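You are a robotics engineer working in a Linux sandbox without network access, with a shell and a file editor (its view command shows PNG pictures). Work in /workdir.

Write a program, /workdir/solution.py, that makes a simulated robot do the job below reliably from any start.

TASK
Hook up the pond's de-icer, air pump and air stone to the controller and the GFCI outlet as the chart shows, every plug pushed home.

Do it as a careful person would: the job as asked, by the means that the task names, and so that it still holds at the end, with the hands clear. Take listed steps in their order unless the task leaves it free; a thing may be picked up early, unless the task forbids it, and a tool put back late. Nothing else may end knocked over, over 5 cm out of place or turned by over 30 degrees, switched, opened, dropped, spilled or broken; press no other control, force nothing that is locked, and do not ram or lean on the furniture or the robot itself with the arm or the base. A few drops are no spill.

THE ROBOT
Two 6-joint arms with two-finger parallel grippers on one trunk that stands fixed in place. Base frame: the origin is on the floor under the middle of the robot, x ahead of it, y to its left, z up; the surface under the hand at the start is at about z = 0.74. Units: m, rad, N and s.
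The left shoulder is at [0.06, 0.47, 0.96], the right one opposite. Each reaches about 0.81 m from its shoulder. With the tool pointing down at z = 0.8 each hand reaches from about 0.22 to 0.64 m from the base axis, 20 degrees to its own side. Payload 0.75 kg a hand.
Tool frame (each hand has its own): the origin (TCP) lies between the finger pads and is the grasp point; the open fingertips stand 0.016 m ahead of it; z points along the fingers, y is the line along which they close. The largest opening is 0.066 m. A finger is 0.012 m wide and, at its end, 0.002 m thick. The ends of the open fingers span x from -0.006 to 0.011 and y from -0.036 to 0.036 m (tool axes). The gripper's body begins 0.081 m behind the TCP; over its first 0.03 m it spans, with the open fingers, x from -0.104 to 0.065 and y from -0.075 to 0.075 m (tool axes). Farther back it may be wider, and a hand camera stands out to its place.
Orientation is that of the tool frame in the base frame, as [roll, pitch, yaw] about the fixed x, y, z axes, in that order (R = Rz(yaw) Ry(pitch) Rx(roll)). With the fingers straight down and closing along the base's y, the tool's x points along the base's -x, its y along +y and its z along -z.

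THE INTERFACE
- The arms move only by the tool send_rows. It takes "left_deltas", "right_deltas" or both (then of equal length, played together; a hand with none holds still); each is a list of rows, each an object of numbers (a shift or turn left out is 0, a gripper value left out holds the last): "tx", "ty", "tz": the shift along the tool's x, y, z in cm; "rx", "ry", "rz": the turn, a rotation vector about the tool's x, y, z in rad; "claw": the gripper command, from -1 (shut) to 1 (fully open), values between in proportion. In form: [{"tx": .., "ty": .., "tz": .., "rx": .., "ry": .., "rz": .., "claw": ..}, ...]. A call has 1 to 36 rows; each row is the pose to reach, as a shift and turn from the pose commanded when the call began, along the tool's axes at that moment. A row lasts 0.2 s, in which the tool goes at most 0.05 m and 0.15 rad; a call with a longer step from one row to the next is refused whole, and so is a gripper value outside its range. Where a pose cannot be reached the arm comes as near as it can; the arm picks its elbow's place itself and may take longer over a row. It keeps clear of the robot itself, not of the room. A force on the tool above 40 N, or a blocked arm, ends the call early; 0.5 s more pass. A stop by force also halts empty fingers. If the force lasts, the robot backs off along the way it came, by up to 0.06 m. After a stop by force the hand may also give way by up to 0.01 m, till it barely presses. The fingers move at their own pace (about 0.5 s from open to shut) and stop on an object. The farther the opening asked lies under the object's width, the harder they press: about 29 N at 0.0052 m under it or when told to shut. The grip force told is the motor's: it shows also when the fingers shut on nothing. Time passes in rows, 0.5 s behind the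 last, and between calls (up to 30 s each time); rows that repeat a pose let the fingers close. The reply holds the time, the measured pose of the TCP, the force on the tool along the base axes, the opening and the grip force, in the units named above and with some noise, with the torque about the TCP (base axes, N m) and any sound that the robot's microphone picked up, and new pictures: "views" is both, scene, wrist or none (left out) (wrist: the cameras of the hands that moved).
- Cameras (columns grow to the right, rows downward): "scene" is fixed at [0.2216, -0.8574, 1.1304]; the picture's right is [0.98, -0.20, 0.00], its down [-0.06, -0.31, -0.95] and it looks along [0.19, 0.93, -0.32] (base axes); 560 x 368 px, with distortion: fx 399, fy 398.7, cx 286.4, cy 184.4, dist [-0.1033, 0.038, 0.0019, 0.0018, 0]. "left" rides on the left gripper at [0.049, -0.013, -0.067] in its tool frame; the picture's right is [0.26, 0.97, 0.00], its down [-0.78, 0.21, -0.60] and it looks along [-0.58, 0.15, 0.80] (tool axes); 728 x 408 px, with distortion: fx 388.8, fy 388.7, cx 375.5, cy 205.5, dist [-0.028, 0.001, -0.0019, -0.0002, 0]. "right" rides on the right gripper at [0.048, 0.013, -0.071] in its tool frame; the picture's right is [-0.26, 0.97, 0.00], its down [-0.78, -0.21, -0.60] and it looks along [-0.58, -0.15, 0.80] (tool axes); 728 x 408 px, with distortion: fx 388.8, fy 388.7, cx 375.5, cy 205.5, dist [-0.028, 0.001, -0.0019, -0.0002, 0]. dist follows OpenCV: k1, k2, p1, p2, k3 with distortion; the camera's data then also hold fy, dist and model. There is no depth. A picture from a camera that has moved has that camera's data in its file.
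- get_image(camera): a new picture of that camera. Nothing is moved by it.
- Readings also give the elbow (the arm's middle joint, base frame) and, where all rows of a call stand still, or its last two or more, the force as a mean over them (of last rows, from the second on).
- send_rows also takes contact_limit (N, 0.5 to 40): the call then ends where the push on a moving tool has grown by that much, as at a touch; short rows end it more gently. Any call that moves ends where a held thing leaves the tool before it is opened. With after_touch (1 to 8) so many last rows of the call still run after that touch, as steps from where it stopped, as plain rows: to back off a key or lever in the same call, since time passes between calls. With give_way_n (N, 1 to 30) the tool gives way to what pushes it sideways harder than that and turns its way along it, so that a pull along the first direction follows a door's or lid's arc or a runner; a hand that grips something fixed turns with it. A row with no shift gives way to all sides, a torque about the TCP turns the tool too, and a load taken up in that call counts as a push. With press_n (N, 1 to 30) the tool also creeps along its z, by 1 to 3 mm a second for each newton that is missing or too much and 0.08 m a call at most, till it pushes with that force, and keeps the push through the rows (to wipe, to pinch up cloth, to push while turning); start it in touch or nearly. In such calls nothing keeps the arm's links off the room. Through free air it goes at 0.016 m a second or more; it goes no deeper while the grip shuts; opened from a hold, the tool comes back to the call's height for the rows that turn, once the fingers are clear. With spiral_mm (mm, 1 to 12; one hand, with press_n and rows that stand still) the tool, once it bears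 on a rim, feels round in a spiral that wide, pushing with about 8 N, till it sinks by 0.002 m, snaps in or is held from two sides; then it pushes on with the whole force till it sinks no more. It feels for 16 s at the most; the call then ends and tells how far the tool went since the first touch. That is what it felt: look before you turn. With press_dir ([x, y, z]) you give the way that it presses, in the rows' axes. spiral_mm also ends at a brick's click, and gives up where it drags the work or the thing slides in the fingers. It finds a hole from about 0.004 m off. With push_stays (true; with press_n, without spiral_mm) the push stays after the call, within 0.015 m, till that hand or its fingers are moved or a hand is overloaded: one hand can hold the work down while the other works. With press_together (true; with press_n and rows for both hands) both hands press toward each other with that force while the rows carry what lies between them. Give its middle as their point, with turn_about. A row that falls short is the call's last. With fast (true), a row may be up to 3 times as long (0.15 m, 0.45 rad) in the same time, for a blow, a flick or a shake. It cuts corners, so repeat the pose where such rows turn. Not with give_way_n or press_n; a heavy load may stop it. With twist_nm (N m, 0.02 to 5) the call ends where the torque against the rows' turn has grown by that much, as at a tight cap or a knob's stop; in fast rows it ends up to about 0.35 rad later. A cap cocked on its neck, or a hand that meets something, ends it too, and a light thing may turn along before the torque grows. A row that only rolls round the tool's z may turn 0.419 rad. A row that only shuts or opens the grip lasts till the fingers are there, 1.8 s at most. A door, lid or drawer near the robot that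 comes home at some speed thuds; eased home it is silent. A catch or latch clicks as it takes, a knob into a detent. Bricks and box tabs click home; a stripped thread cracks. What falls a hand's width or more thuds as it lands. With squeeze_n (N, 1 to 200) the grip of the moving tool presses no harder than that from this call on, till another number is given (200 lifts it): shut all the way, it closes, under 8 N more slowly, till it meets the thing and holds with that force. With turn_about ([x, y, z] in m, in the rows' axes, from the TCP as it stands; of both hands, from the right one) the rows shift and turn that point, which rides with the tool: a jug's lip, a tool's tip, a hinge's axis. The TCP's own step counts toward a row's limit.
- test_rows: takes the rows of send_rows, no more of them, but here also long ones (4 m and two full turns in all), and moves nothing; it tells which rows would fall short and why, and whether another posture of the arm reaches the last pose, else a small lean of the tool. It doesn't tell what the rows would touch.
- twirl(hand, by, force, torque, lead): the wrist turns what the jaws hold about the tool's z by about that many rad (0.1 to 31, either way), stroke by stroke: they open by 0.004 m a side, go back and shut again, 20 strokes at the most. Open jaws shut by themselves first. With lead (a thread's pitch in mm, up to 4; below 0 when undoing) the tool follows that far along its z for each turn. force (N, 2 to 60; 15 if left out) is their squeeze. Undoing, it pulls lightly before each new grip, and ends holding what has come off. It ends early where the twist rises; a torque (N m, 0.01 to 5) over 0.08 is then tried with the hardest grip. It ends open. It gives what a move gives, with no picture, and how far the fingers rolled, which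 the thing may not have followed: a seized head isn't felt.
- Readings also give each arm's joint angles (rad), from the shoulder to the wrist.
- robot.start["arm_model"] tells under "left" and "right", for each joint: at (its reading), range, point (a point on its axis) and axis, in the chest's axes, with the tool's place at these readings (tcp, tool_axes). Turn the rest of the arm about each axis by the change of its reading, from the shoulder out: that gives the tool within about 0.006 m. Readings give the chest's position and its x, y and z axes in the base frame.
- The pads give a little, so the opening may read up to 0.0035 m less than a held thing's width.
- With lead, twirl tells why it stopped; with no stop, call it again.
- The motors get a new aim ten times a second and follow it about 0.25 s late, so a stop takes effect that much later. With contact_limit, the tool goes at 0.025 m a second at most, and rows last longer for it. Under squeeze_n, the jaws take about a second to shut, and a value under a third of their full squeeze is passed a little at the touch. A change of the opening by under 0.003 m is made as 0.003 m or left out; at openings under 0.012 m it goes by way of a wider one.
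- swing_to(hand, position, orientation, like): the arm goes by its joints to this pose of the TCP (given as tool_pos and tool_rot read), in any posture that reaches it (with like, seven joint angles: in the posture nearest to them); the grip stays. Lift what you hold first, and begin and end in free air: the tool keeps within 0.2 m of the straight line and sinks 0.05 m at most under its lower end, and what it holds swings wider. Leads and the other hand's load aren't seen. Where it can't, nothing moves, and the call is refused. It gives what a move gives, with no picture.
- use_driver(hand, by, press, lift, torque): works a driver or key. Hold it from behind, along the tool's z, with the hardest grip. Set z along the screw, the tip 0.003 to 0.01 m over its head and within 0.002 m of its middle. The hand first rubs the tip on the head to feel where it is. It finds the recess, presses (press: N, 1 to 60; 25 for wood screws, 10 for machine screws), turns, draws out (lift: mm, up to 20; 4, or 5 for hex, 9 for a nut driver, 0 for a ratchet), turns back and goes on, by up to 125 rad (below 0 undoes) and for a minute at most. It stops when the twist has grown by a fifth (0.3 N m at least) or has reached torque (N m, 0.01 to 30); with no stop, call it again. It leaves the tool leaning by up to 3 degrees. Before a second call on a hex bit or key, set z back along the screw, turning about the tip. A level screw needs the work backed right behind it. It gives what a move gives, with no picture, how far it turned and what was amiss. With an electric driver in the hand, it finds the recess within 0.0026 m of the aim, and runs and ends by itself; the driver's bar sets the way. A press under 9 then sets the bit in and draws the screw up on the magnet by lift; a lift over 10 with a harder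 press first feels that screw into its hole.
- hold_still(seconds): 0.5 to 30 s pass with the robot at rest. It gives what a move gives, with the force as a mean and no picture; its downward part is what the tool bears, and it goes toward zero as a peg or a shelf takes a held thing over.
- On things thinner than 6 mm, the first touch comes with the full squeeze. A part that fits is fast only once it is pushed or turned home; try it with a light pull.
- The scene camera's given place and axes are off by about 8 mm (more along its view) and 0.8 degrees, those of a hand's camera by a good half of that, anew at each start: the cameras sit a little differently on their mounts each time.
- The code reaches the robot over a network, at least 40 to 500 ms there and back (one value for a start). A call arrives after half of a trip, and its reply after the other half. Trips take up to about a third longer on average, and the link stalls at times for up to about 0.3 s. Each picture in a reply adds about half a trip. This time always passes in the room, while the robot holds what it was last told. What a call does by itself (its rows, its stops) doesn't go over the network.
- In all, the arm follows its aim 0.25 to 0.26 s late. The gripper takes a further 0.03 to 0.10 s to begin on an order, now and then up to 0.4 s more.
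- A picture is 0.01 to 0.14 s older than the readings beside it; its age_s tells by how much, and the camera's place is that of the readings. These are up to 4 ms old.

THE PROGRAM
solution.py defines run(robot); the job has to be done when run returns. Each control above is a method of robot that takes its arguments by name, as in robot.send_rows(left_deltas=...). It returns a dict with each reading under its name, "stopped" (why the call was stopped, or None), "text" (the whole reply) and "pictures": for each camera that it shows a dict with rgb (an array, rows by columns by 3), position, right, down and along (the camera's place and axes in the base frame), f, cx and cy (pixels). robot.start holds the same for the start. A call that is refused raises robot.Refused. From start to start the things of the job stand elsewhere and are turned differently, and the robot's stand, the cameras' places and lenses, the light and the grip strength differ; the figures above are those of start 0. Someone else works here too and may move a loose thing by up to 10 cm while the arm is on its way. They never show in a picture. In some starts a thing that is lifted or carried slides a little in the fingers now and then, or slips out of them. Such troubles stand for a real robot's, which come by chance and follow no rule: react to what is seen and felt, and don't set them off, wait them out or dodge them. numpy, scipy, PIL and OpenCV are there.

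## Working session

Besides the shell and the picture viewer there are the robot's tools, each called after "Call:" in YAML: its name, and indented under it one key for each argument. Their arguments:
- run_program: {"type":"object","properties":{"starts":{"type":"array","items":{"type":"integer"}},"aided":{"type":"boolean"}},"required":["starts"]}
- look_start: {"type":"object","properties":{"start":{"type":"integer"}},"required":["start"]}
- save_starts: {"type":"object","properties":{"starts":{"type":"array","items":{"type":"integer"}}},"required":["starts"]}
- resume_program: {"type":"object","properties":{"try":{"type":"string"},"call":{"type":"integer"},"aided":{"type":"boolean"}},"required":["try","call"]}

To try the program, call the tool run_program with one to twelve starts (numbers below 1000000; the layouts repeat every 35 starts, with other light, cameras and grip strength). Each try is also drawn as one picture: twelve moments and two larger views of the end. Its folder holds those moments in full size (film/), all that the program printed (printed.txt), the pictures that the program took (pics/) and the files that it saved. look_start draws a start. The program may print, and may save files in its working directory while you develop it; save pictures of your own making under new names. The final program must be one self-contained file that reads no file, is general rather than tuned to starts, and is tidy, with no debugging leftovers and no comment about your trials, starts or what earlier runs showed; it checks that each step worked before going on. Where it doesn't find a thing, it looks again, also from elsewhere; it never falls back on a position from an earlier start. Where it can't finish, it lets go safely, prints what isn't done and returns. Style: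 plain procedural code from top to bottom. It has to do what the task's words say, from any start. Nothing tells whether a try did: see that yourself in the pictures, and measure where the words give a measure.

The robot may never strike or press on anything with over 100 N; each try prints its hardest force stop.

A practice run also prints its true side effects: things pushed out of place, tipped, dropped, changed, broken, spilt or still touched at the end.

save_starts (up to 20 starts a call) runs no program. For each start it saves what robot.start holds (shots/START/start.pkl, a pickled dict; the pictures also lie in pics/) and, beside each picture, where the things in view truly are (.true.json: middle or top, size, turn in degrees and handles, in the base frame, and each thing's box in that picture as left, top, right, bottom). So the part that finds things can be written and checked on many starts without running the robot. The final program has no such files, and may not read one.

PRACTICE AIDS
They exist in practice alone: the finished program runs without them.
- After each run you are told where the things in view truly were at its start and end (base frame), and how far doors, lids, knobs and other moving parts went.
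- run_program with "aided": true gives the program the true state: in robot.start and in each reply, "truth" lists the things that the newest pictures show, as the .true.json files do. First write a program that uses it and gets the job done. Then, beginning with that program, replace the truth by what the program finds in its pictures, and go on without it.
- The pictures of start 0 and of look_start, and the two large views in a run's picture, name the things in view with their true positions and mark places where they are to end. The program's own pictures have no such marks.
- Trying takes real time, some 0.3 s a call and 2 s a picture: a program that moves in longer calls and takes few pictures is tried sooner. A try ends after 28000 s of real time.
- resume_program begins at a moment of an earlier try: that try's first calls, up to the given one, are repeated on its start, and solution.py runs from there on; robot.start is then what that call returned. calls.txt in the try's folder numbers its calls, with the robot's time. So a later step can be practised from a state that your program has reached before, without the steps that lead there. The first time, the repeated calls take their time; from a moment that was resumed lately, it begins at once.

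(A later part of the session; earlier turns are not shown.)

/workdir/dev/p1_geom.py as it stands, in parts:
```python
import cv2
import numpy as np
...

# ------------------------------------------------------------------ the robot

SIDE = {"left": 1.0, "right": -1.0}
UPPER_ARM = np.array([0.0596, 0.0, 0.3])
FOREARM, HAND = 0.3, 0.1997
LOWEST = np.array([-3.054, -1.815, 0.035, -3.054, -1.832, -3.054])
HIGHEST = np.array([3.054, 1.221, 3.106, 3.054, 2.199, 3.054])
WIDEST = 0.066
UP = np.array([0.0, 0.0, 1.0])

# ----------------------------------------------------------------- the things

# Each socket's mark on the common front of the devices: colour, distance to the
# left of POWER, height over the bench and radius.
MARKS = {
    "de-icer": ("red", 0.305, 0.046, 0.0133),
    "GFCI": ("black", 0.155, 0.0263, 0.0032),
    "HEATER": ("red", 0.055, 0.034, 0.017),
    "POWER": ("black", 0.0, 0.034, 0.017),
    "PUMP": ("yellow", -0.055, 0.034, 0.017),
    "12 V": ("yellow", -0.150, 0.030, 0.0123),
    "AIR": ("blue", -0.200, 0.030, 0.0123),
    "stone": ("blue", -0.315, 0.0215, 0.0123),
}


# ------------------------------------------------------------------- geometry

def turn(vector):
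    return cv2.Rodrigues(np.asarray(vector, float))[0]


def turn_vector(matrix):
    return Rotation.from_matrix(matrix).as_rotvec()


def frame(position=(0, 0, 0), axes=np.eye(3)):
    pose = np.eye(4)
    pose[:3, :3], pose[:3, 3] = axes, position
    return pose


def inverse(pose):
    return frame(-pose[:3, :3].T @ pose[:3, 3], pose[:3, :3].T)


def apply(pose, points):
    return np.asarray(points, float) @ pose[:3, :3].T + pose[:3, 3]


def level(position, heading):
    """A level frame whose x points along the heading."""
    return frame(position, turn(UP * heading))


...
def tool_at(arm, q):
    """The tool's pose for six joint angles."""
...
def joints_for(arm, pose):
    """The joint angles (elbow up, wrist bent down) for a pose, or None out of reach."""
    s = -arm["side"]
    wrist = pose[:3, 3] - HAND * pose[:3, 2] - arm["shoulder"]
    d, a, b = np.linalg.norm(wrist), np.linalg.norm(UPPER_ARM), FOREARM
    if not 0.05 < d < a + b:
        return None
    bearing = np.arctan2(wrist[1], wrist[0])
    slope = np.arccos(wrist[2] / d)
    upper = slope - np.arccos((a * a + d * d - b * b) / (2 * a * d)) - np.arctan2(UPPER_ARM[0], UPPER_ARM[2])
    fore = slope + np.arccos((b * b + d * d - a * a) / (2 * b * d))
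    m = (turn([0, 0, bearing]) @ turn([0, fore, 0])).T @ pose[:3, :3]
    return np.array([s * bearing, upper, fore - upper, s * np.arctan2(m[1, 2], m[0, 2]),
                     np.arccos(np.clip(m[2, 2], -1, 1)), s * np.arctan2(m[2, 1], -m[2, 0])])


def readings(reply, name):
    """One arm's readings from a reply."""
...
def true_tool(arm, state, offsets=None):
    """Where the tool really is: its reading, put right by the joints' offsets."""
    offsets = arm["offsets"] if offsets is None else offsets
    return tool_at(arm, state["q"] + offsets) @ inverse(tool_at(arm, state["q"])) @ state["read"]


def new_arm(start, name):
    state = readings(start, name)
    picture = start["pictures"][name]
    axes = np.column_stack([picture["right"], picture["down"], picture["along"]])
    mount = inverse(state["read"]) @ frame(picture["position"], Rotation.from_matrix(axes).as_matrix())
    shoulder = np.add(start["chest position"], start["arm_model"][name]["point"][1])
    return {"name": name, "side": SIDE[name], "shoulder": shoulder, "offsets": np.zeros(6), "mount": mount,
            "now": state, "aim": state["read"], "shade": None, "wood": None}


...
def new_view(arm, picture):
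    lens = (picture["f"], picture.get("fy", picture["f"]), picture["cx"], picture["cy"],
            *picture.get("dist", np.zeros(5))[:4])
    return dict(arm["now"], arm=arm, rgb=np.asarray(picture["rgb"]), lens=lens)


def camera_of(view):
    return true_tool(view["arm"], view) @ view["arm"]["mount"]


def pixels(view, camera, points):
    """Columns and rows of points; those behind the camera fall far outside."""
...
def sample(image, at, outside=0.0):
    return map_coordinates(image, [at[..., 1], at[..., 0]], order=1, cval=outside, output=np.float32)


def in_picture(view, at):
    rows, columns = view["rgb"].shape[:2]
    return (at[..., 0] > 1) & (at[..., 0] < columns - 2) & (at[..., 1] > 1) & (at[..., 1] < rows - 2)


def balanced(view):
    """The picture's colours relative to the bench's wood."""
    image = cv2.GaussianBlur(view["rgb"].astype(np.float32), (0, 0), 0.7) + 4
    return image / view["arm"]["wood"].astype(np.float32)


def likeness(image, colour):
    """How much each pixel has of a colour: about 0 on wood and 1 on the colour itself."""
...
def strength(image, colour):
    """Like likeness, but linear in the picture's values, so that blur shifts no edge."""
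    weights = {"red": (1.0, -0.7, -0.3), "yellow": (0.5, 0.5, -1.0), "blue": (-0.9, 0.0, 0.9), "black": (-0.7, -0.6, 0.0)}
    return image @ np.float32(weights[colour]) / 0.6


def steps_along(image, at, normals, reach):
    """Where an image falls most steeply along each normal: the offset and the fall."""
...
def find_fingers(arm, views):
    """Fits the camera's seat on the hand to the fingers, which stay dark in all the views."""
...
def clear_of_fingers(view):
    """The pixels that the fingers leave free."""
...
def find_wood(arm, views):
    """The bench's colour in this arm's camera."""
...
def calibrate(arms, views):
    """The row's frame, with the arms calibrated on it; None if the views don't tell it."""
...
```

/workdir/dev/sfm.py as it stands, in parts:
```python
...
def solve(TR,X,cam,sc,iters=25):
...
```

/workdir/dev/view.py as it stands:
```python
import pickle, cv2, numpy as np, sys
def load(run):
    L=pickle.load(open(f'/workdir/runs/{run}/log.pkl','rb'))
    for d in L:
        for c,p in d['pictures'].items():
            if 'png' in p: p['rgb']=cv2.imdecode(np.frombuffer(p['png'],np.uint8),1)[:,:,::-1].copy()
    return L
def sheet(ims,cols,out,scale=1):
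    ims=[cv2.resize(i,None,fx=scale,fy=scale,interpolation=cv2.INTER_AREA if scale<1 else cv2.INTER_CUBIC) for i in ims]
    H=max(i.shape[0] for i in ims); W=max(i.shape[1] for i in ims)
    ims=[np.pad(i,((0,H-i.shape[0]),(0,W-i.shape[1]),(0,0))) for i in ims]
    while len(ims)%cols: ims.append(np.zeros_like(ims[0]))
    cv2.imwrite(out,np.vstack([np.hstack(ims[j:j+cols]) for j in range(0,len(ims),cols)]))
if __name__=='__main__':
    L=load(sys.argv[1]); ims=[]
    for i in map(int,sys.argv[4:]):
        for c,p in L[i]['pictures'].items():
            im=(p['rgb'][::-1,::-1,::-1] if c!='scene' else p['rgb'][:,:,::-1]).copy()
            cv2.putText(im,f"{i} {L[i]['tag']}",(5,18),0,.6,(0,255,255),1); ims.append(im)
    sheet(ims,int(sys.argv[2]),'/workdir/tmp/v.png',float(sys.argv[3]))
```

View /workdir/tmp/v.png

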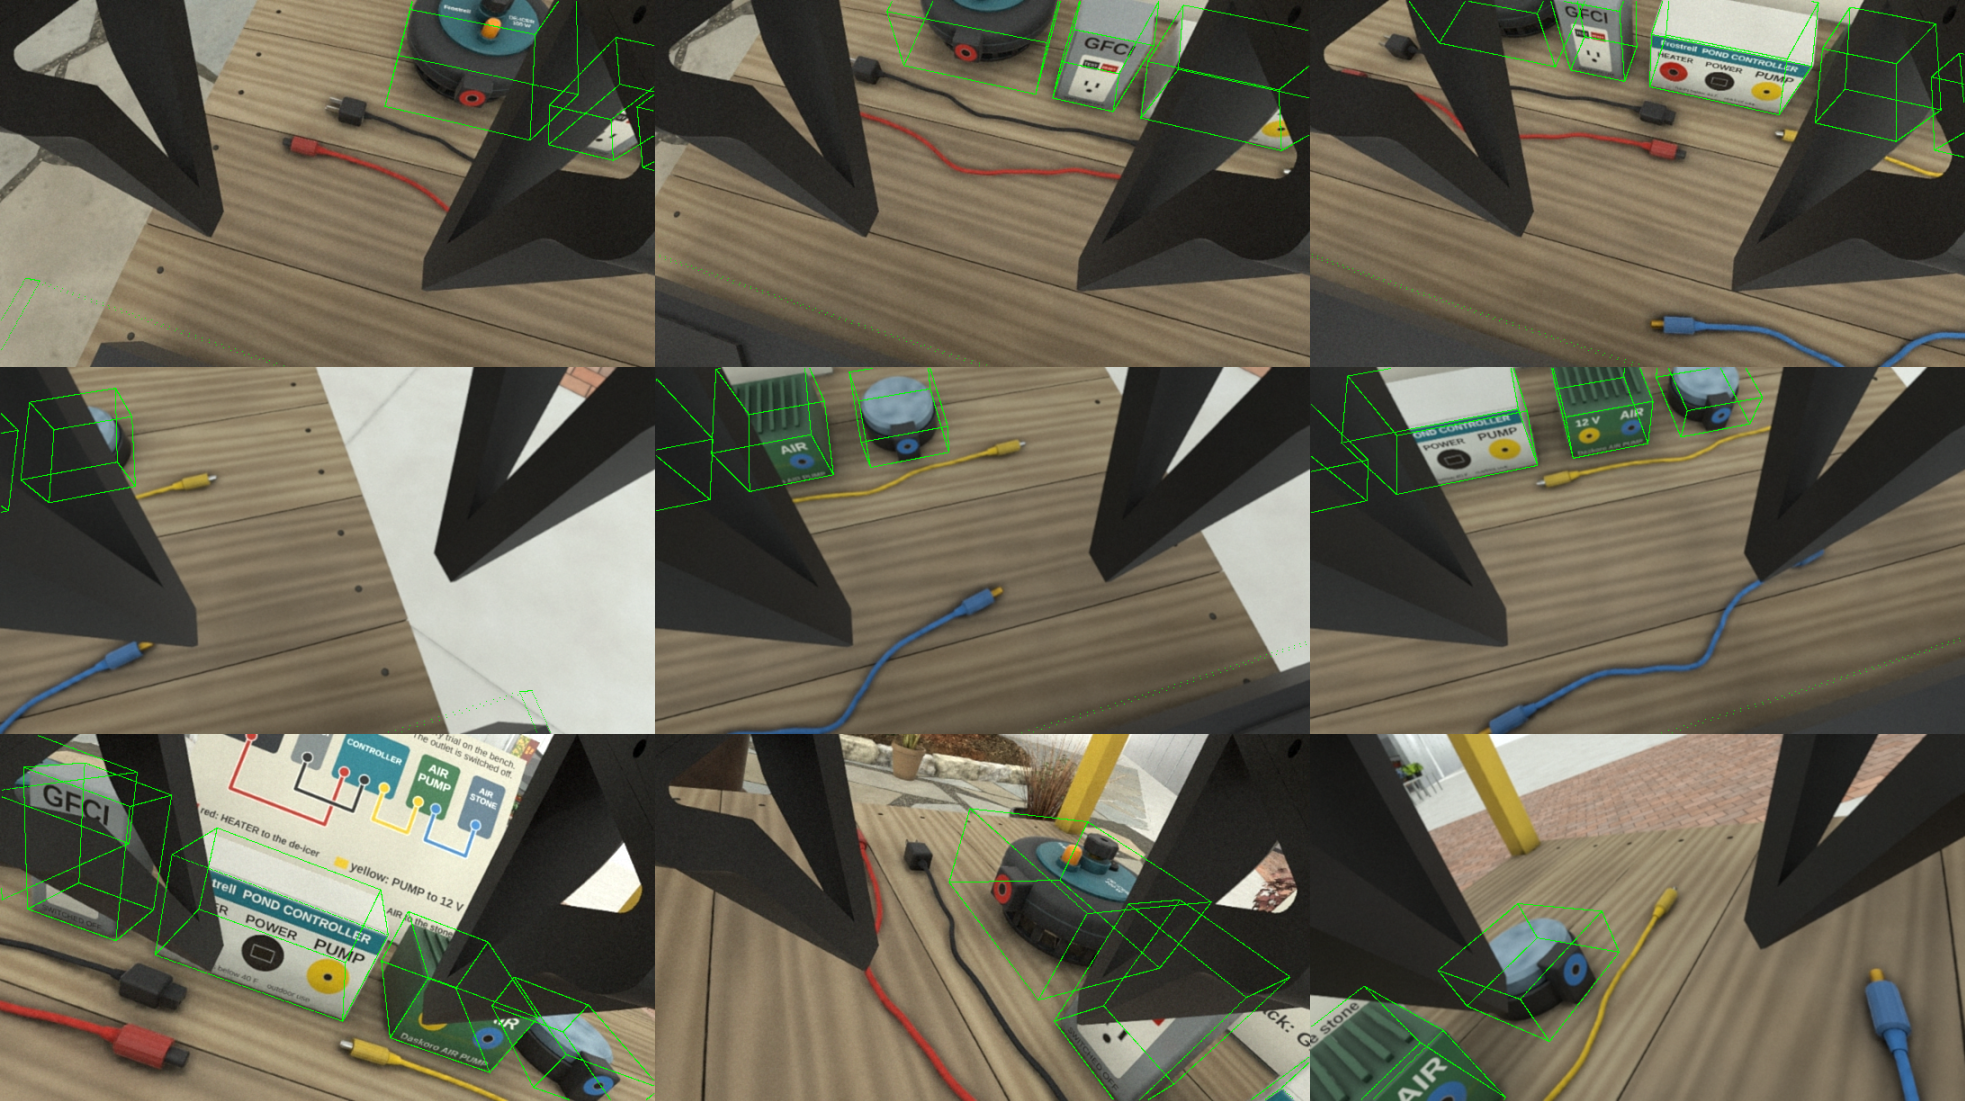

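```bash
cd /workdir; cp dev/p1_geom.py dev/old_p1.py; cp dev/p2_move.py dev/old_p2.py; python3 - <<'E'
s=open('/workdir/dev/p1_geom.py').read()
a=s.index('# ------------------------------------------------------------------ the robot'); b=s.index('# ------------------------------------------------------------------- geometry')
s=s[:a]+'''# ------------------------------------------------------------------ the robot

SIDE = {"left": 1.0, "right": -1.0}
UPPER_ARM = np.array([0.0596, 0.0, 0.3])
FOREARM, HAND = 0.3, 0.1997
WIDEST = 0.066
UP = np.array([0.0, 0.0, 1.0])

# For each joint: the range to use (short of a straight elbow or wrist), its stiffness in
# N m / rad, how far friction makes it trail its command, and the error not worth a move.
LOWEST = np.array([-3.05, -1.81, 0.40, -1.9, 0.12, -3.05])
HIGHEST = np.array([3.05, 1.22, 3.10, 1.9, 2.19, 3.05])
STIFFNESS = np.array([70.0, 265.0, 220.0, 75.0, 140.0, 10.0])
FRICTION = np.array([2.0, 10.0, 7.0, 3.0, 3.0, 2.0]) / 1000
NEAR_ENOUGH = np.array([0.7, 1.0, 1.2, 3.0, 2.5, 5.0]) / 1000

# ----------------------------------------------------------------- the things

# Each socket's mark on the common front of the devices: colour, distance to the
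# left of POWER, height over the bench and radius. The GFCI's is its earth hole.
MARKS = {
    "de-icer": ("red", 0.305, 0.050, 0.0133),
    "GFCI": ("black", 0.155, 0.0303, 0.0032),
    "HEATER": ("red", 0.055, 0.038, 0.017),
    "POWER": ("black", 0.0, 0.038, 0.017),
    "PUMP": ("yellow", -0.055, 0.038, 0.017),
    "12 V": ("yellow", -0.150, 0.034, 0.0123),
    "AIR": ("blue", -0.200, 0.034, 0.0123),
    "stone": ("blue", -0.315, 0.0258, 0.0123),
}
EARTH_BELOW = 0.0077

# The chart: each lead's inner and outer socket, and the distance between its plugs.
LEADS = [("HEATER", "de-icer", 0.43), ("POWER", "GFCI", 0.37), ("PUMP", "12 V", 0.33), ("AIR", "stone", 0.34)]

# Each kind of plug: colour, the width and height of its body and the length of its nose.
# A plug's frame lies in the middle of the body, with x towards the nose.
PLUGS = {
    "red": ("red", 0.018, 0.018, 0.012),
    "yellow": ("yellow", 0.013, 0.013, 0.010),
    "blue": ("blue", 0.015, 0.015, 0.013),
    "appliance": ("black", 0.022, 0.018, 0.012),
    "mains": ("black", 0.025, 0.024, 0.020),
}
HALF_BODY = 0.015
KINDS = {name: mark[0] for name, mark in MARKS.items()} | {"GFCI": "mains", "POWER": "appliance"}

# The devices and the chart in the row's frame, as boxes with round corners:
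# middle (x, y), half sizes (x, y), radius and height.
DEVICES = [
    (0.098, 0.305, 0.0, 0.0, 0.088, 0.075), (0.098, 0.305, 0.0, 0.0, 0.045, 0.11), (0.02, 0.305, 0.02, 0.02, 0.0, 0.07),
    (0.035, 0.155, 0.035, 0.038, 0.0, 0.114), (0.05, 0.0, 0.05, 0.083, 0.0, 0.091), (0.06, -0.175, 0.06, 0.048, 0.0, 0.069),
    (0.056, -0.315, 0.0, 0.0, 0.047, 0.045), (0.02, -0.315, 0.02, 0.018, 0.0, 0.043), (0.24, 0.0, 0.11, 0.3, 0.0, 0.27),
]


'''+s[b:]
s=s.replace('''    """The joint angles (elbow up, wrist bent down) for a pose, or None out of reach."""''','''    """The joint angles (elbow up, wrist bent down) that come nearest to a pose."""''')
s=s.replace('''    d, a, b = np.linalg.norm(wrist), np.linalg.norm(UPPER_ARM), FOREARM
    if not 0.05 < d < a + b:
        return None
    bearing = np.arctan2(wrist[1], wrist[0])
    slope = np.arccos(wrist[2] / d)
''','''    a, b = np.linalg.norm(UPPER_ARM), FOREARM
    d = np.clip(np.linalg.norm(wrist), 0.05, a + b - 1e-4)
    bearing = np.arctan2(wrist[1], wrist[0])
    slope = np.arctan2(np.hypot(wrist[0], wrist[1]), wrist[2])
''')
s=s.replace('''"now": state, "aim": state["read"], "shade": None, "wood": None}''','''"now": state, "aim": state["read"], "sag": np.zeros(6), "play": np.zeros(6), "snapped": False}''')
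open('/workdir/dev/p1_geom.py','w').write(s)
E
cat > dev/p2_move.py <<'E'


# --------------------------------------------------------------------- moving

def hand_axes(heading, tilt, lean=0.0):
    """The tool pointing down, its camera at the back: tilted towards the heading, leaning about it."""
    return turn(UP * heading) @ turn([lean, 0, 0]) @ turn([0, -tilt, 0]) @ np.diag([-1.0, 1.0, -1.0])


def comfort(q):
    """How far (rad) a posture stays from the ends of the joints' ranges."""
    return min((q - LOWEST).min(), (HIGHEST - q).min())


def posture(arm, pose):
    """The joint readings at which the tool truly has this pose."""
    return joints_for(arm, pose) - arm["offsets"]


def tool_now(arm):
    return true_tool(arm, arm["now"])


def jacobian(arm, q):
    """How the tool shifts and turns with each joint."""
    pose = tool_at(arm, q)
    moved = [tool_at(arm, q + 1e-5 * step) for step in np.eye(6)]
    return np.array([np.r_[m[:3, 3] - pose[:3, 3], turn_vector(m[:3, :3] @ pose[:3, :3].T)] for m in moved]).T / 1e-5


def between(a, b, t):
    return frame(a[:3, 3] + t * (b[:3, 3] - a[:3, 3]), a[:3, :3] @ turn(t * turn_vector(a[:3, :3].T @ b[:3, :3])))


def apart(a, b):
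    return np.linalg.norm(a[:3, 3] - b[:3, 3]), np.linalg.norm(turn_vector(a[:3, :3].T @ b[:3, :3]))


def route(arm, start, goal, pace):
    """Poses from a start to a goal: the TCP goes straight where it can, and the hand
    turns as the joints would, so that the wrist passes no singular posture."""
    length, angle = apart(start, goal)
    if length < 0.03 and angle < 0.1:
        count = int(length / pace) + 1
        return [between(start, goal, (i + 1) / count) for i in range(count)]
    q0, q1 = joints_for(arm, start), joints_for(arm, goal)
    shares = np.linspace(0, 1, 21)
    swung = [tool_at(arm, q0 + t * (q1 - q0)) for t in shares]
    poses = [frame(start[:3, 3] + t * (goal[:3, 3] - start[:3, 3]), pose[:3, :3]) for t, pose in zip(shares, swung)]
    if min(comfort(joints_for(arm, pose)) for pose in poses) < min(comfort(q0), comfort(q1), 0.0) - 0.05:
        poses = swung
    gone = np.cumsum([0] + [max(np.divide(apart(a, b), (pace, 3 * pace))) + 1e-9 for a, b in zip(poses, poses[1:])])
    places = np.interp(np.linspace(0, gone[-1], int(gone[-1]) + 2)[1:], gone, np.arange(21))
    return [between(poses[min(int(p), 19)], poses[min(int(p), 19) + 1], p - min(int(p), 19)) for p in places]


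def play_after(arm, poses):
    """How far each joint will trail its command, for friction, after these poses."""
    play = arm["play"]
    for step in np.diff([joints_for(arm, pose) for pose in [arm["aim"]] + poses], axis=0):
        play = np.clip(play + step, -FRICTION, FRICTION)
    return play


def command(robot, arm, poses, opening=None, touching=False):
    """Sends poses as rows and keeps track of the arm. Tells whether all of them ran."""
    name = arm["name"]
    for first in range(0, len(poses), 30):
        part, rows = poses[first:first + 30], []
        for pose in part:
            step = inverse(arm["aim"]) @ pose
            numbers = np.r_[100 * step[:3, 3], turn_vector(step[:3, :3])]
            rows.append(dict(zip(("tx", "ty", "tz", "rx", "ry", "rz"), map(float, numbers))))
            if opening is not None:
                rows[-1]["claw"] = float(np.clip(2 * opening / WIDEST - 1, -1, 1))
        reply = robot.send_rows(**{name + "_deltas": rows}, views="none")
        short = bool(reply["stopped"]) or any("out of reach" in key for key in reply)
        arm["now"], arm["play"] = readings(reply, name), play_after(arm, part)
        arm["aim"] = arm["now"]["read"] if short else part[-1]
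        arm["snapped"] |= any(sound in str(reply.get("heard")) for sound in ("snap", "click"))
        lag = joints_for(arm, arm["aim"]) - joints_for(arm, arm["now"]["read"])
        if short or touching:
            arm["play"] = np.clip(lag - arm["sag"], -FRICTION, FRICTION)
        else:
            arm["sag"] = np.clip(lag - arm["play"], -0.06, 0.06)
        if short:
            return False
    return True


def move(robot, arm, *goals, opening=None, pace=0.04, touching=False):
    """Takes the tool through true poses, allowing for the joints' sag and friction."""
    poses = [arm["aim"]]
    for goal in goals:
        q = posture(arm, goal) + arm["sag"]
        poses += route(arm, poses[-1], tool_at(arm, q), pace)
    last = tool_at(arm, q + FRICTION * np.clip(play_after(arm, poses) / NEAR_ENOUGH, -1, 1))
    return command(robot, arm, poses[1:] + [last, last], opening, touching)


def settle(robot, arm, pose, tolerance, tries=4):
    """Corrects the tool's place until it is within the tolerance of a pose."""
    for _ in range(tries):
        if apart(tool_now(arm), pose)[0] > tolerance:
            move(robot, arm, pose, pace=0.015)


def grip(robot, arm, opening, touching=False):
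    """Sets the fingers and returns the opening that they reach."""
    command(robot, arm, [arm["aim"]] * 4, opening, touching)
    return arm["now"]["width"]


def push(robot, arm, pose, way, force):
    """Makes the tool, held up near a pose, push along a way. The soft waist needs a command far
    to the side for that; only as much side force is let in as keeps this command in bounds."""
    q = posture(arm, pose)
    moves = jacobian(arm, q)
    trailing = arm["sag"] + FRICTION * np.clip(np.linalg.solve(moves, np.r_[way, 0, 0, 0]), -1, 1)
    across = np.cross(UP, way) * -np.sign(moves[:3, 0] @ way)
    for side_force in np.arange(0, force + 0.1, 0.5):
        order = q + trailing + moves[:3].T @ (force * way + side_force * across * -arm["side"]) / STIFFNESS
        if apart(tool_at(arm, order), tool_at(arm, q))[0] < 0.072:
            break
    return strain(robot, arm, order)


def strain(robot, arm, order):
    """Changes the joints' commands evenly while the tool is held up."""
    start = joints_for(arm, arm["aim"])
    count = int(abs(order - start).max() / 0.02) + 1
    poses = [tool_at(arm, start + (order - start) * (i + 1) / count) for i in range(count)]
    return command(robot, arm, poses + poses[-1:], touching=True)


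def relax(robot, arm):
    """Takes all force off what the tool bears on."""
    strain(robot, arm, joints_for(arm, arm["now"]["read"]) + arm["sag"])


def look(robot, arm):
    return new_view(arm, robot.get_image(camera=arm["name"])["pictures"][arm["name"]])


def parking(arm):
    return frame((0.30, arm["side"] * 0.50, 1.05), hand_axes(0, -0.1))


def park(robot, arm):
    """Takes the open hand up and out of the other one's way."""
    if apart(tool_now(arm), parking(arm))[0] > 0.04:
        travel(robot, arm, parking(arm), WIDEST)


def travel(robot, arm, goal, opening):
    """Takes the empty hand to a pose, keeping it above the devices on the way."""
    here, goals = tool_now(arm), []
    if np.hypot(*(goal - here)[:2, 3]) > 0.03 or apart(here, goal)[1] > 0.4:
        goals = [frame(np.r_[pose[:2, 3], 0.885], pose[:3, :3]) for pose in (here, goal) if pose[2, 3] < 0.875]
    if here[2, 3] < 0.875 and goals:
        move(robot, arm, goals.pop(0))
    return move(robot, arm, *goals, goal, opening=opening)


# ------------------------------------------------------------------ the survey

# Poses of the left hand (x, y, z, and heading, tilt and lean in degrees) that show the
# bench and the sockets; the right hand takes their mirror images.
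BENCH_LOOKS = [(0.26, 0.46, 1.02, 0, -15, 0), (0.26, 0.27, 1.02, 0, -15, 0), (0.26, 0.08, 1.02, 0, -15, 0)]
ROW_LOOKS = [(0.36, 0.03, 0.88, -10, 30, -10), (0.36, 0.04, 0.86, 35, 18, 0), (0.39, 0.16, 0.84, 0, 20, -12),
             (0.36, 0.30, 0.87, -50, 10, 0), (0.39, 0.30, 0.84, 5, 10, 10), (0.37, 0.20, 0.88, 45, 25, -10)]


def look_from(robot, arm, x, y, z, heading, tilt, lean):
    side = arm["side"]
    move(robot, arm, frame((x, side * y, z), hand_axes(*np.radians([side * heading, tilt, side * lean]))), opening=WIDEST)
    return look(robot, arm)


def survey(robot, arms):
    """Looks round with both hands and calibrates them. Returns the row's frame and the views."""
    views = []
    for arm in arms:
        park(robot, arm)
    for arm in arms:
        own = [look_from(robot, arm, *pose) for pose in BENCH_LOOKS + ROW_LOOKS]
        park(robot, arm)
        find_fingers(arm, own)
        find_wood(arm, own)
        views += own
    return calibrate(arms, views)[0], views
E
cat > dev/p3_plugs.py <<'E'


# ---------------------------------------------------------------- seeing plugs

def barrel(*rings):
    """The corners of a round part, from its (x, radius) rings in mm."""
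    angles = np.linspace(0, 2 * np.pi, 20, endpoint=False)
    return np.array([(x, r * np.cos(a), r * np.sin(a)) for x, r in rings for a in angles]) / 1000


def block(back, front, width, height, radius):
    """The corners of a box with round edges, from its sizes in mm."""
    ways = np.array([way for way in product((-1, 0, 1), repeat=3) if any(way)])
    ways = ways / np.linalg.norm(ways, axis=1, keepdims=True)
    cores = product((back + radius, front - radius), (radius - width / 2, width / 2 - radius), (radius - height / 2, height / 2 - radius))
    return np.vstack([core + radius * ways for core in cores]) / 1000


def parts_of(kind):
    """The convex parts that show in a plug's colour, and last its cord, which may bend."""
    tail = [barrel((-15, 4.55), (-25, 3.1)), barrel((-24, 3.5), (-45, 5))]
    if kind == "mains":
        return [block(-14.6, 14.6, 24.3, 23.5, 2.7)] + tail
    if kind == "appliance":
        return [block(-14.3, 14.4, 21.0, 17.1, 2.3), block(13, 26.9, 15.2, 9.7, 0.7)] + tail
    r = PLUGS[kind][1] * 500 - 0.05
    return [barrel((15, r - 0.9), (14.1, r), (-12.9, r), (-15, r - 2.1))] + tail


PARTS = {kind: parts_of(kind) for kind in PLUGS}


def outline(view, camera, kind, pose, spacing):
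    """Points (in the plug's frame) along a plug's outline in a view, with their outward normals."""
    hulls, points, normals = [], [], []
    for part in PARTS[kind]:
        at = pixels(view, camera, apply(pose, part))
        order = cv2.convexHull(np.float32(at), returnPoints=False)[:, 0]
        run = np.roll(at[order], -1, 0) - at[order]
        length = np.linalg.norm(run, axis=1) + 1e-9
        hulls.append((part[order], at[order], run, length, run[:, ::-1] * [1, -1] / length[:, None]))
    for hull in hulls[:-1]:
        corners, at, run, length, outward = hull
        gone = np.r_[0, np.cumsum(length)]
        stations = np.arange(1e-6, gone[-1], max(spacing, gone[-1] / 200))
        edge = np.searchsorted(gone, stations) - 1
        share = ((stations - gone[edge]) / length[edge])[:, None]
        spots = (at[edge] + share * run[edge])[:, None]
        bare = np.all([((spots - other[1]) * other[4]).sum(2).max(1) > 1.5 for other in hulls if other is not hull], axis=0)
        points.append((corners[edge] + share * (np.roll(corners, -1, 0) - corners)[edge])[bare])
        normals.append(outward[edge][bare])
    return np.vstack(points), np.vstack(normals)


def colour_map(view, colour):
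    """The view's likeness to a colour, from 0 to 1; unknown where a finger could be taken for it."""
    if colour not in view:
        image = balanced(view)
        value = np.clip(likeness(image, colour), 0, 1)
        if colour == "black":
            value *= np.clip(1.6 - 1.6 * np.maximum(likeness(image, "red"), likeness(image, "blue") - 0.3), 0, 1)
            value[clear_of_fingers(view) == 0] = np.nan
        view[colour] = np.float32(value)
    return view[colour]


def shifted(pose, change):
    return pose @ frame(change[:3], turn(change[3:]))


def best_match(view, kind, pose, turns=np.zeros((1, 3)), shifts=np.zeros((1, 3))):
    """The turn and shift of a pose at which a plug's outline stands out most, and how much (1 at best)."""
    camera, image = camera_of(view), colour_map(view, PLUGS[kind][0])
    gap = max(2.0, 0.0016 * view["lens"][0] / max(np.linalg.norm(pose[:3, 3] - camera[:3, 3]), 0.05))
    best = (-1.0, np.zeros(6))
    for vector in turns:
        turned = pose @ frame(axes=turn(vector))
        points, normals = outline(view, camera, kind, turned, gap)
        at = pixels(view, camera, apply(turned, points) + (shifts @ pose[:3, :3].T)[:, None])
        step = sample(image, at - gap * normals, np.nan) - sample(image, at + gap * normals, np.nan)
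        known = np.maximum(np.isfinite(step).sum(1), 0.6 * len(points) + 1)
        score = np.nansum(np.clip(step, -0.2, 0.45), axis=1) / known / 0.45
        if score.max() > best[0]:
            best = (score.max(), np.r_[shifts[score.argmax()], vector])
    return best


def fit_plug(view, kind, prior, spread, change):
    """Fits a plug's outline to the edges in a view, beginning at a change of the prior pose, which is
    known to within the spread. Returns the pose and the share of the outline that was found."""
    colour, camera = PLUGS[kind][0], camera_of(view)
    image, free = strength(balanced(view), colour), clear_of_fingers(view)
    for reach in (6, 4, 3, 3):
        points, normals = outline(view, camera, kind, shifted(prior, change), 2.0)
        at = pixels(view, camera, apply(shifted(prior, change), points))
        offset, fall = steps_along(image, at, normals, reach)
        shown = in_picture(view, at) & ((sample(free, at + 3 * normals) > 0.99) | (colour != "black"))
        good = shown & (fall > 0.1)
        slopes = np.array([((pixels(view, camera, apply(shifted(prior, change + step), points)) - at) * normals).sum(1)
                           for step in np.diag(spread) * 0.01]).T * 100
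        noise = (1.0 if colour == "black" else 0.4) ** 2 * max(good.sum() / 8, 1)
        step = np.zeros(6)
        for doubt in (reach, reach / 2, reach / 4, reach / 6):
            weight = good / (1 + ((offset - slopes @ step) / doubt) ** 2) / noise
            step = np.linalg.solve(slopes.T * weight @ slopes + np.eye(6), slopes.T @ (weight * offset) - change / spread)
        change = change + step * spread
    found = good & (abs(offset - slopes @ step) < 1.5)
    return shifted(prior, change), found.sum() / max(shown.sum(), 0.5 * len(points) + 1)


def grid(*ranges):
    """All combinations of three (from, to, step) ranges; a plain number stands for itself."""
    return np.array(list(product(*[np.arange(r[0], r[1] + 1e-9, r[2]) if np.ndim(r) else [r] for r in ranges])), float)


def plugs_in(view, site, kind):
    """The loose plugs of a kind that a view shows on the bench, as (score, pose)."""
    colour, _, height, _ = PLUGS[kind]
    camera = camera_of(view)
    spots = np.stack(np.meshgrid(np.arange(0.17, 0.72, 0.002), np.arange(-0.64, 0.70, 0.002), [site["row"][2, 3] + height / 2]), -1)[:, :, 0]
    mass = np.nan_to_num(sample(colour_map(view, colour), pixels(view, camera, spots)))
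    mass *= np.linalg.norm(spots - camera[:3, 3], axis=2) < 2.5 * (camera[2, 3] - spots[..., 2])
    peaks = cv2.blur(mass, (5, 5)) - 0.7 * cv2.blur(mass, (31, 31))
    found = []
    for _ in range(25):
        index = np.unravel_index(peaks.argmax(), peaks.shape)
        if peaks[index] < 0.42 or len(found) == 6:
            break
        cv2.circle(peaks, (int(index[1]), int(index[0])), 12, 0, -1)
        if clearance(site, np.linspace(spots[index], camera[:3, 3], 60)).min() < 0.002:
            continue
        pose = level(spots[index], 0)
        change = best_match(view, kind, pose, grid(0, 0, (0, 6.2, np.pi / 12)), grid((-0.015, 0.015, 0.0025), (-0.015, 0.015, 0.0025), 0))[1]
        found.append(plug_on_bench(view, kind, shifted(pose, change), 0.004))
    return sorted(found, key=lambda entry: -entry[0])


def plug_on_bench(view, kind, pose, doubt):
    """A lying plug's score and pose in a view, from a guess that is good to about the doubt."""
    change = best_match(view, kind, pose, grid(0, 0, (-0.2, 0.2, 0.1)), grid((-doubt, doubt, 0.002), (-doubt, doubt, 0.002), 0))[1]
    pose = fit_plug(view, kind, pose, np.array([0.02, 0.02, 0.002, 0.001, 0.02, 0.5]), change)[0]
    return best_match(view, kind, pose)[0], pose
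E
cat > dev/p4_plan.py <<'E'


# -------------------------------------------------------------------- planning

def clearance(site, points):
    """How far points stay from the devices and from the plugs in their sockets."""
    boxes = np.array(DEVICES + [(-0.02, MARKS[name][1], 0.02, PLUGS[KINDS[name]][1] / 2, 0.0, MARKS[name][2] + 0.015)
                                for name in site["plugged"]])
    local = apply(inverse(site["row"]), points)[:, None]
    aside = np.linalg.norm(np.maximum(abs(local[..., :2] - boxes[:, :2]) - boxes[:, 2:4], 0), axis=2) - boxes[:, 4]
    return np.hypot(np.maximum(aside, 0), np.maximum(local[..., 2] - boxes[:, 5], 0)).min(1)
E
cat > dev/lib.py <<'E'
import sys, pickle, time
from itertools import product
sys.path.insert(0,'/workdir/dev')
import glob
for f in sorted(glob.glob('/workdir/dev/p[1-9]_*.py')): exec(open(f).read())
from view import load, sheet
np.set_printoptions(precision=2, suppress=True, linewidth=170)
D=np.radians
def setup(run):
    L=load(run)
    arms={n:new_arm(L[0],n) for n in SIDE}
    row,cal=pickle.load(open(f'/workdir/runs/{run}/cal.pkl','rb'))
    if run=='005_start0': row[2,3]-=0.004
    for a,c in zip(arms.values(),cal):
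        a['offsets'],a['mount'],a['wood'],a['shade']=c[:4]
    def view(i,name=None):
        name=name or [c for c in L[i]['pictures'] if c!='scene'][0]
        a=arms[name]; j=i
        while name+'_tool_pos' not in L[j]: j-=1
        a['now']=readings(L[j],name)
        return new_view(a,L[i]['pictures'][name])
    return L,arms,row,view
def draw(v,kind,pose,im=None,col=(0,255,0)):
    im=v['rgb'][:,:,::-1].copy() if im is None else im
    cam=camera_of(v); P,N=outline(v,cam,kind,pose,2); at=pixels(v,cam,apply(pose,P))
    for p in at[in_picture(v,at)]: im[int(p[1]+.5),int(p[0]+.5)]=col
    return im
def head(p): return np.degrees(np.arctan2(p[1,0],p[0,0]))
E
sed -i 's/^import cv2$/from itertools import product\n\nimport cv2/' dev/p1_geom.py
cat > dev/t_find.py <<'E'
exec(open('/workdir/dev/lib.py').read())
L,arms,row,view=setup(sys.argv[1]); site={'row':row,'plugged':set()}
ims=[]
for i in map(int,sys.argv[2:]):
    v=view(i); im=v['rgb'][:,:,::-1].copy(); t=time.time()
    for kind in PLUGS:
        for s,p in plugs_in(v,site,kind):
            if s>0.35: print(i,kind,round(s,2),p[:3,3]*1e3,round(head(p)))
            if s>0.6: draw(v,kind,p,im)
    print('  t',round(time.time()-t,1)); ims.append(im[::-1,::-1])
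sheet(ims,3,'/workdir/tmp/v.png',0.9)
E
OMP_NUM_THREADS=1 python3 dev/t_find.py 005_start0 3 4 5 13 14 15
```

```text
3 red 1.0 [421.83 524.03 746.67] 90
3 red 1.0 [421.83 524.03 746.67] 90
3 red 0.46 [391.25 367.33 746.56] -126
3 red 0.45 [402.2  391.55 746.33] 82
3 red 0.43 [411.48 439.12 746.31] 94
3 appliance 0.74 [484.29 492.17 746.61] -63
3 appliance 0.44 [474.1  466.28 746.52] 102
3 appliance 0.39 [479.21 356.4  746.59] -126
3 appliance 0.35 [416.43 533.45 746.55] -127
3 mains 0.89 [481.91 481.99 749.72] 88
3 mains 0.87 [482.09 482.05 749.67] -94
3 mains 0.43 [416.76 532.77 749.55] 113
3 mains 0.39 [481.38 465.35 749.72] 89
  t 1.3
4 red 0.45 [383.53 279.39 746.28] 117
4 red 0.42 [405.56 248.87 746.27] 91
4 red 0.41 [411.35 448.56 746.72] 87
4 red 0.41 [411.32 448.54 746.71] 87
4 red 0.41 [424.84 166.02 746.46] -80
4 red 0.39 [404.23 399.24 746.59] 82
4 appliance 0.61 [483.37 479.2  746.6 ] 62
4 appliance 0.61 [483.37 479.2  746.59] 62
4 appliance 0.58 [543.53 149.04 746.54] -11
4 appliance 0.38 [467.03 141.44 746.48] 75
4 mains 0.96 [481.25 483.32 749.76] 89
4 mains 0.95 [481.26 483.33 749.75] 89
4 mains 0.5 [531.51 152.05 749.53] 167
4 mains 0.4 [448.05 154.82 749.45] 1
  t 1.2
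5 red 1.0 [421.71  93.8  746.34] -90
5 red 1.0 [421.7   93.8  746.34] -90
5 red 0.45 [392.21 247.09 746.51] 111
5 red 0.43 [426.47 141.62 746.29] -74
5 red 0.4 [399.01 350.49 746.75] -120
5 red 0.39 [406.19 404.11 746.78] 79
5 yellow 0.58 [489.93 -50.72 744.21] 158
5 yellow 0.57 [ 478.4  -203.33  744.07] -89
5 yellow 0.52 [ 476.52 -172.93  743.75] 89
5 blue 1.0 [240.33  32.08 745.07] 104
5 blue 1.0 [240.33  32.08 745.07] 104
5 blue 0.49 [ 298.28 -228.04  745.16] -78
5 blue 0.49 [ 266.03 -177.78  745.09] 138
5 blue 0.48 [ 266.17 -177.89  745.16] 137
5 blue 0.42 [257.72 -20.32 744.91] -67
5 appliance 0.92 [466.54 117.59 746.66] -92
5 appliance 0.92 [466.54 117.58 746.67] -92
5 appliance 0.68 [487.25 470.63 746.52] 152
5 appliance 0.66 [482.44 482.31 746.64] 85
5 appliance 0.58 [580.6  -74.48 746.62] 147
5 mains 0.98 [481.59 483.41 749.7 ] 89
5 mains 0.93 [481.49 483.17 749.77] -91
5 mains 0.59 [462.08 115.69 749.55] -86
5 mains 0.54 [460.02 123.08 749.54] 131
5 mains 0.4 [572.36 -69.84 749.55] 168
  t 1.7
13 yellow 1.0 [ 496.46 -381.73  743.49] -87
13 yellow 1.0 [ 496.47 -381.73  743.49] -87
13 yellow 0.62 [ 491.78 -360.22  743.88] 108
13 blue 0.98 [ 318.05 -293.62  744.79] -77
13 blue 0.98 [ 318.04 -293.63  744.85] -77
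13 blue 0.44 [ 296.01 -231.13  745.12] -77
13 blue 0.43 [ 277.98 -197.69  744.8 ] 138
13 blue 0.43 [ 276.93 -196.75  744.79] 139
13 appliance 0.46 [ 321.27 -304.96  746.55] 108
13 mains 0.36 [ 323.52 -299.7   749.57] -168
  t 1.0
14 yellow 1.0 [ 496.53 -382.54  743.5 ] -87
14 yellow 1.0 [ 496.55 -382.54  743.48] -87
14 yellow 0.56 [ 475.39 -143.97  743.87] 92
14 yellow 0.53 [ 477.96 -194.89  743.68] -90
14 yellow 0.46 [ 480.3  -232.75  744.03] -71
14 blue 1.0 [ 318.45 -297.28  745.45] -77
14 blue 1.0 [ 318.46 -297.29  745.43] -77
14 blue 0.49 [ 299.77 -239.97  744.84] -83
14 blue 0.49 [ 295.85 -227.87  744.95] -78
14 blue 0.47 [ 285.48 -204.11  744.89] 126
14 blue 0.36 [ 239.95 -135.54  744.81] 110
14 appliance 0.55 [ 523.64 -279.26  746.54] -42
14 appliance 0.45 [ 512.71 -135.48  746.55] 99
14 appliance 0.41 [ 493.24 -378.63  746.51] 85
14 mains 0.41 [ 518.93 -262.51  749.54] 119
14 mains 0.39 [ 501.32 -134.73  749.72] 72
14 mains 0.35 [ 495.87 -161.92  749.68] -98
  t 1.5
15 yellow 1.0 [480.39 -53.45 743.87] 93
15 yellow 1.0 [480.38 -53.45 743.88] 93
15 yellow 0.6 [ 483.01 -254.6   743.69] -71
15 yellow 0.56 [ 493.88 -314.59  743.79] -79
15 yellow 0.5 [ 485.38 -112.88  743.69] -80
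15 yellow 0.47 [ 477.11 -144.14  743.51] 94
15 blue 1.0 [239.61  34.2  745.57] 103
15 blue 1.0 [239.61  34.2  745.56] 103
15 blue 0.51 [ 294.77 -221.    744.91] -75
15 blue 0.44 [ 292.76 -215.29  745.12] -71
15 blue 0.44 [ 260.87 -161.71  744.98] -41
15 blue 0.42 [245.84 -12.32 744.87] 112
15 appliance 0.53 [239.58  34.03 746.57] -78
15 appliance 0.51 [238.75  37.55 746.5 ] -78
15 mains 0.54 [ 524.11 -256.18  749.51] 26
15 mains 0.47 [499.62 -89.02 749.59] 88
15 mains 0.45 [238.42  33.62 749.42] 119
15 mains 0.38 [234.26  41.2  749.55] -62
  t 1.5
```

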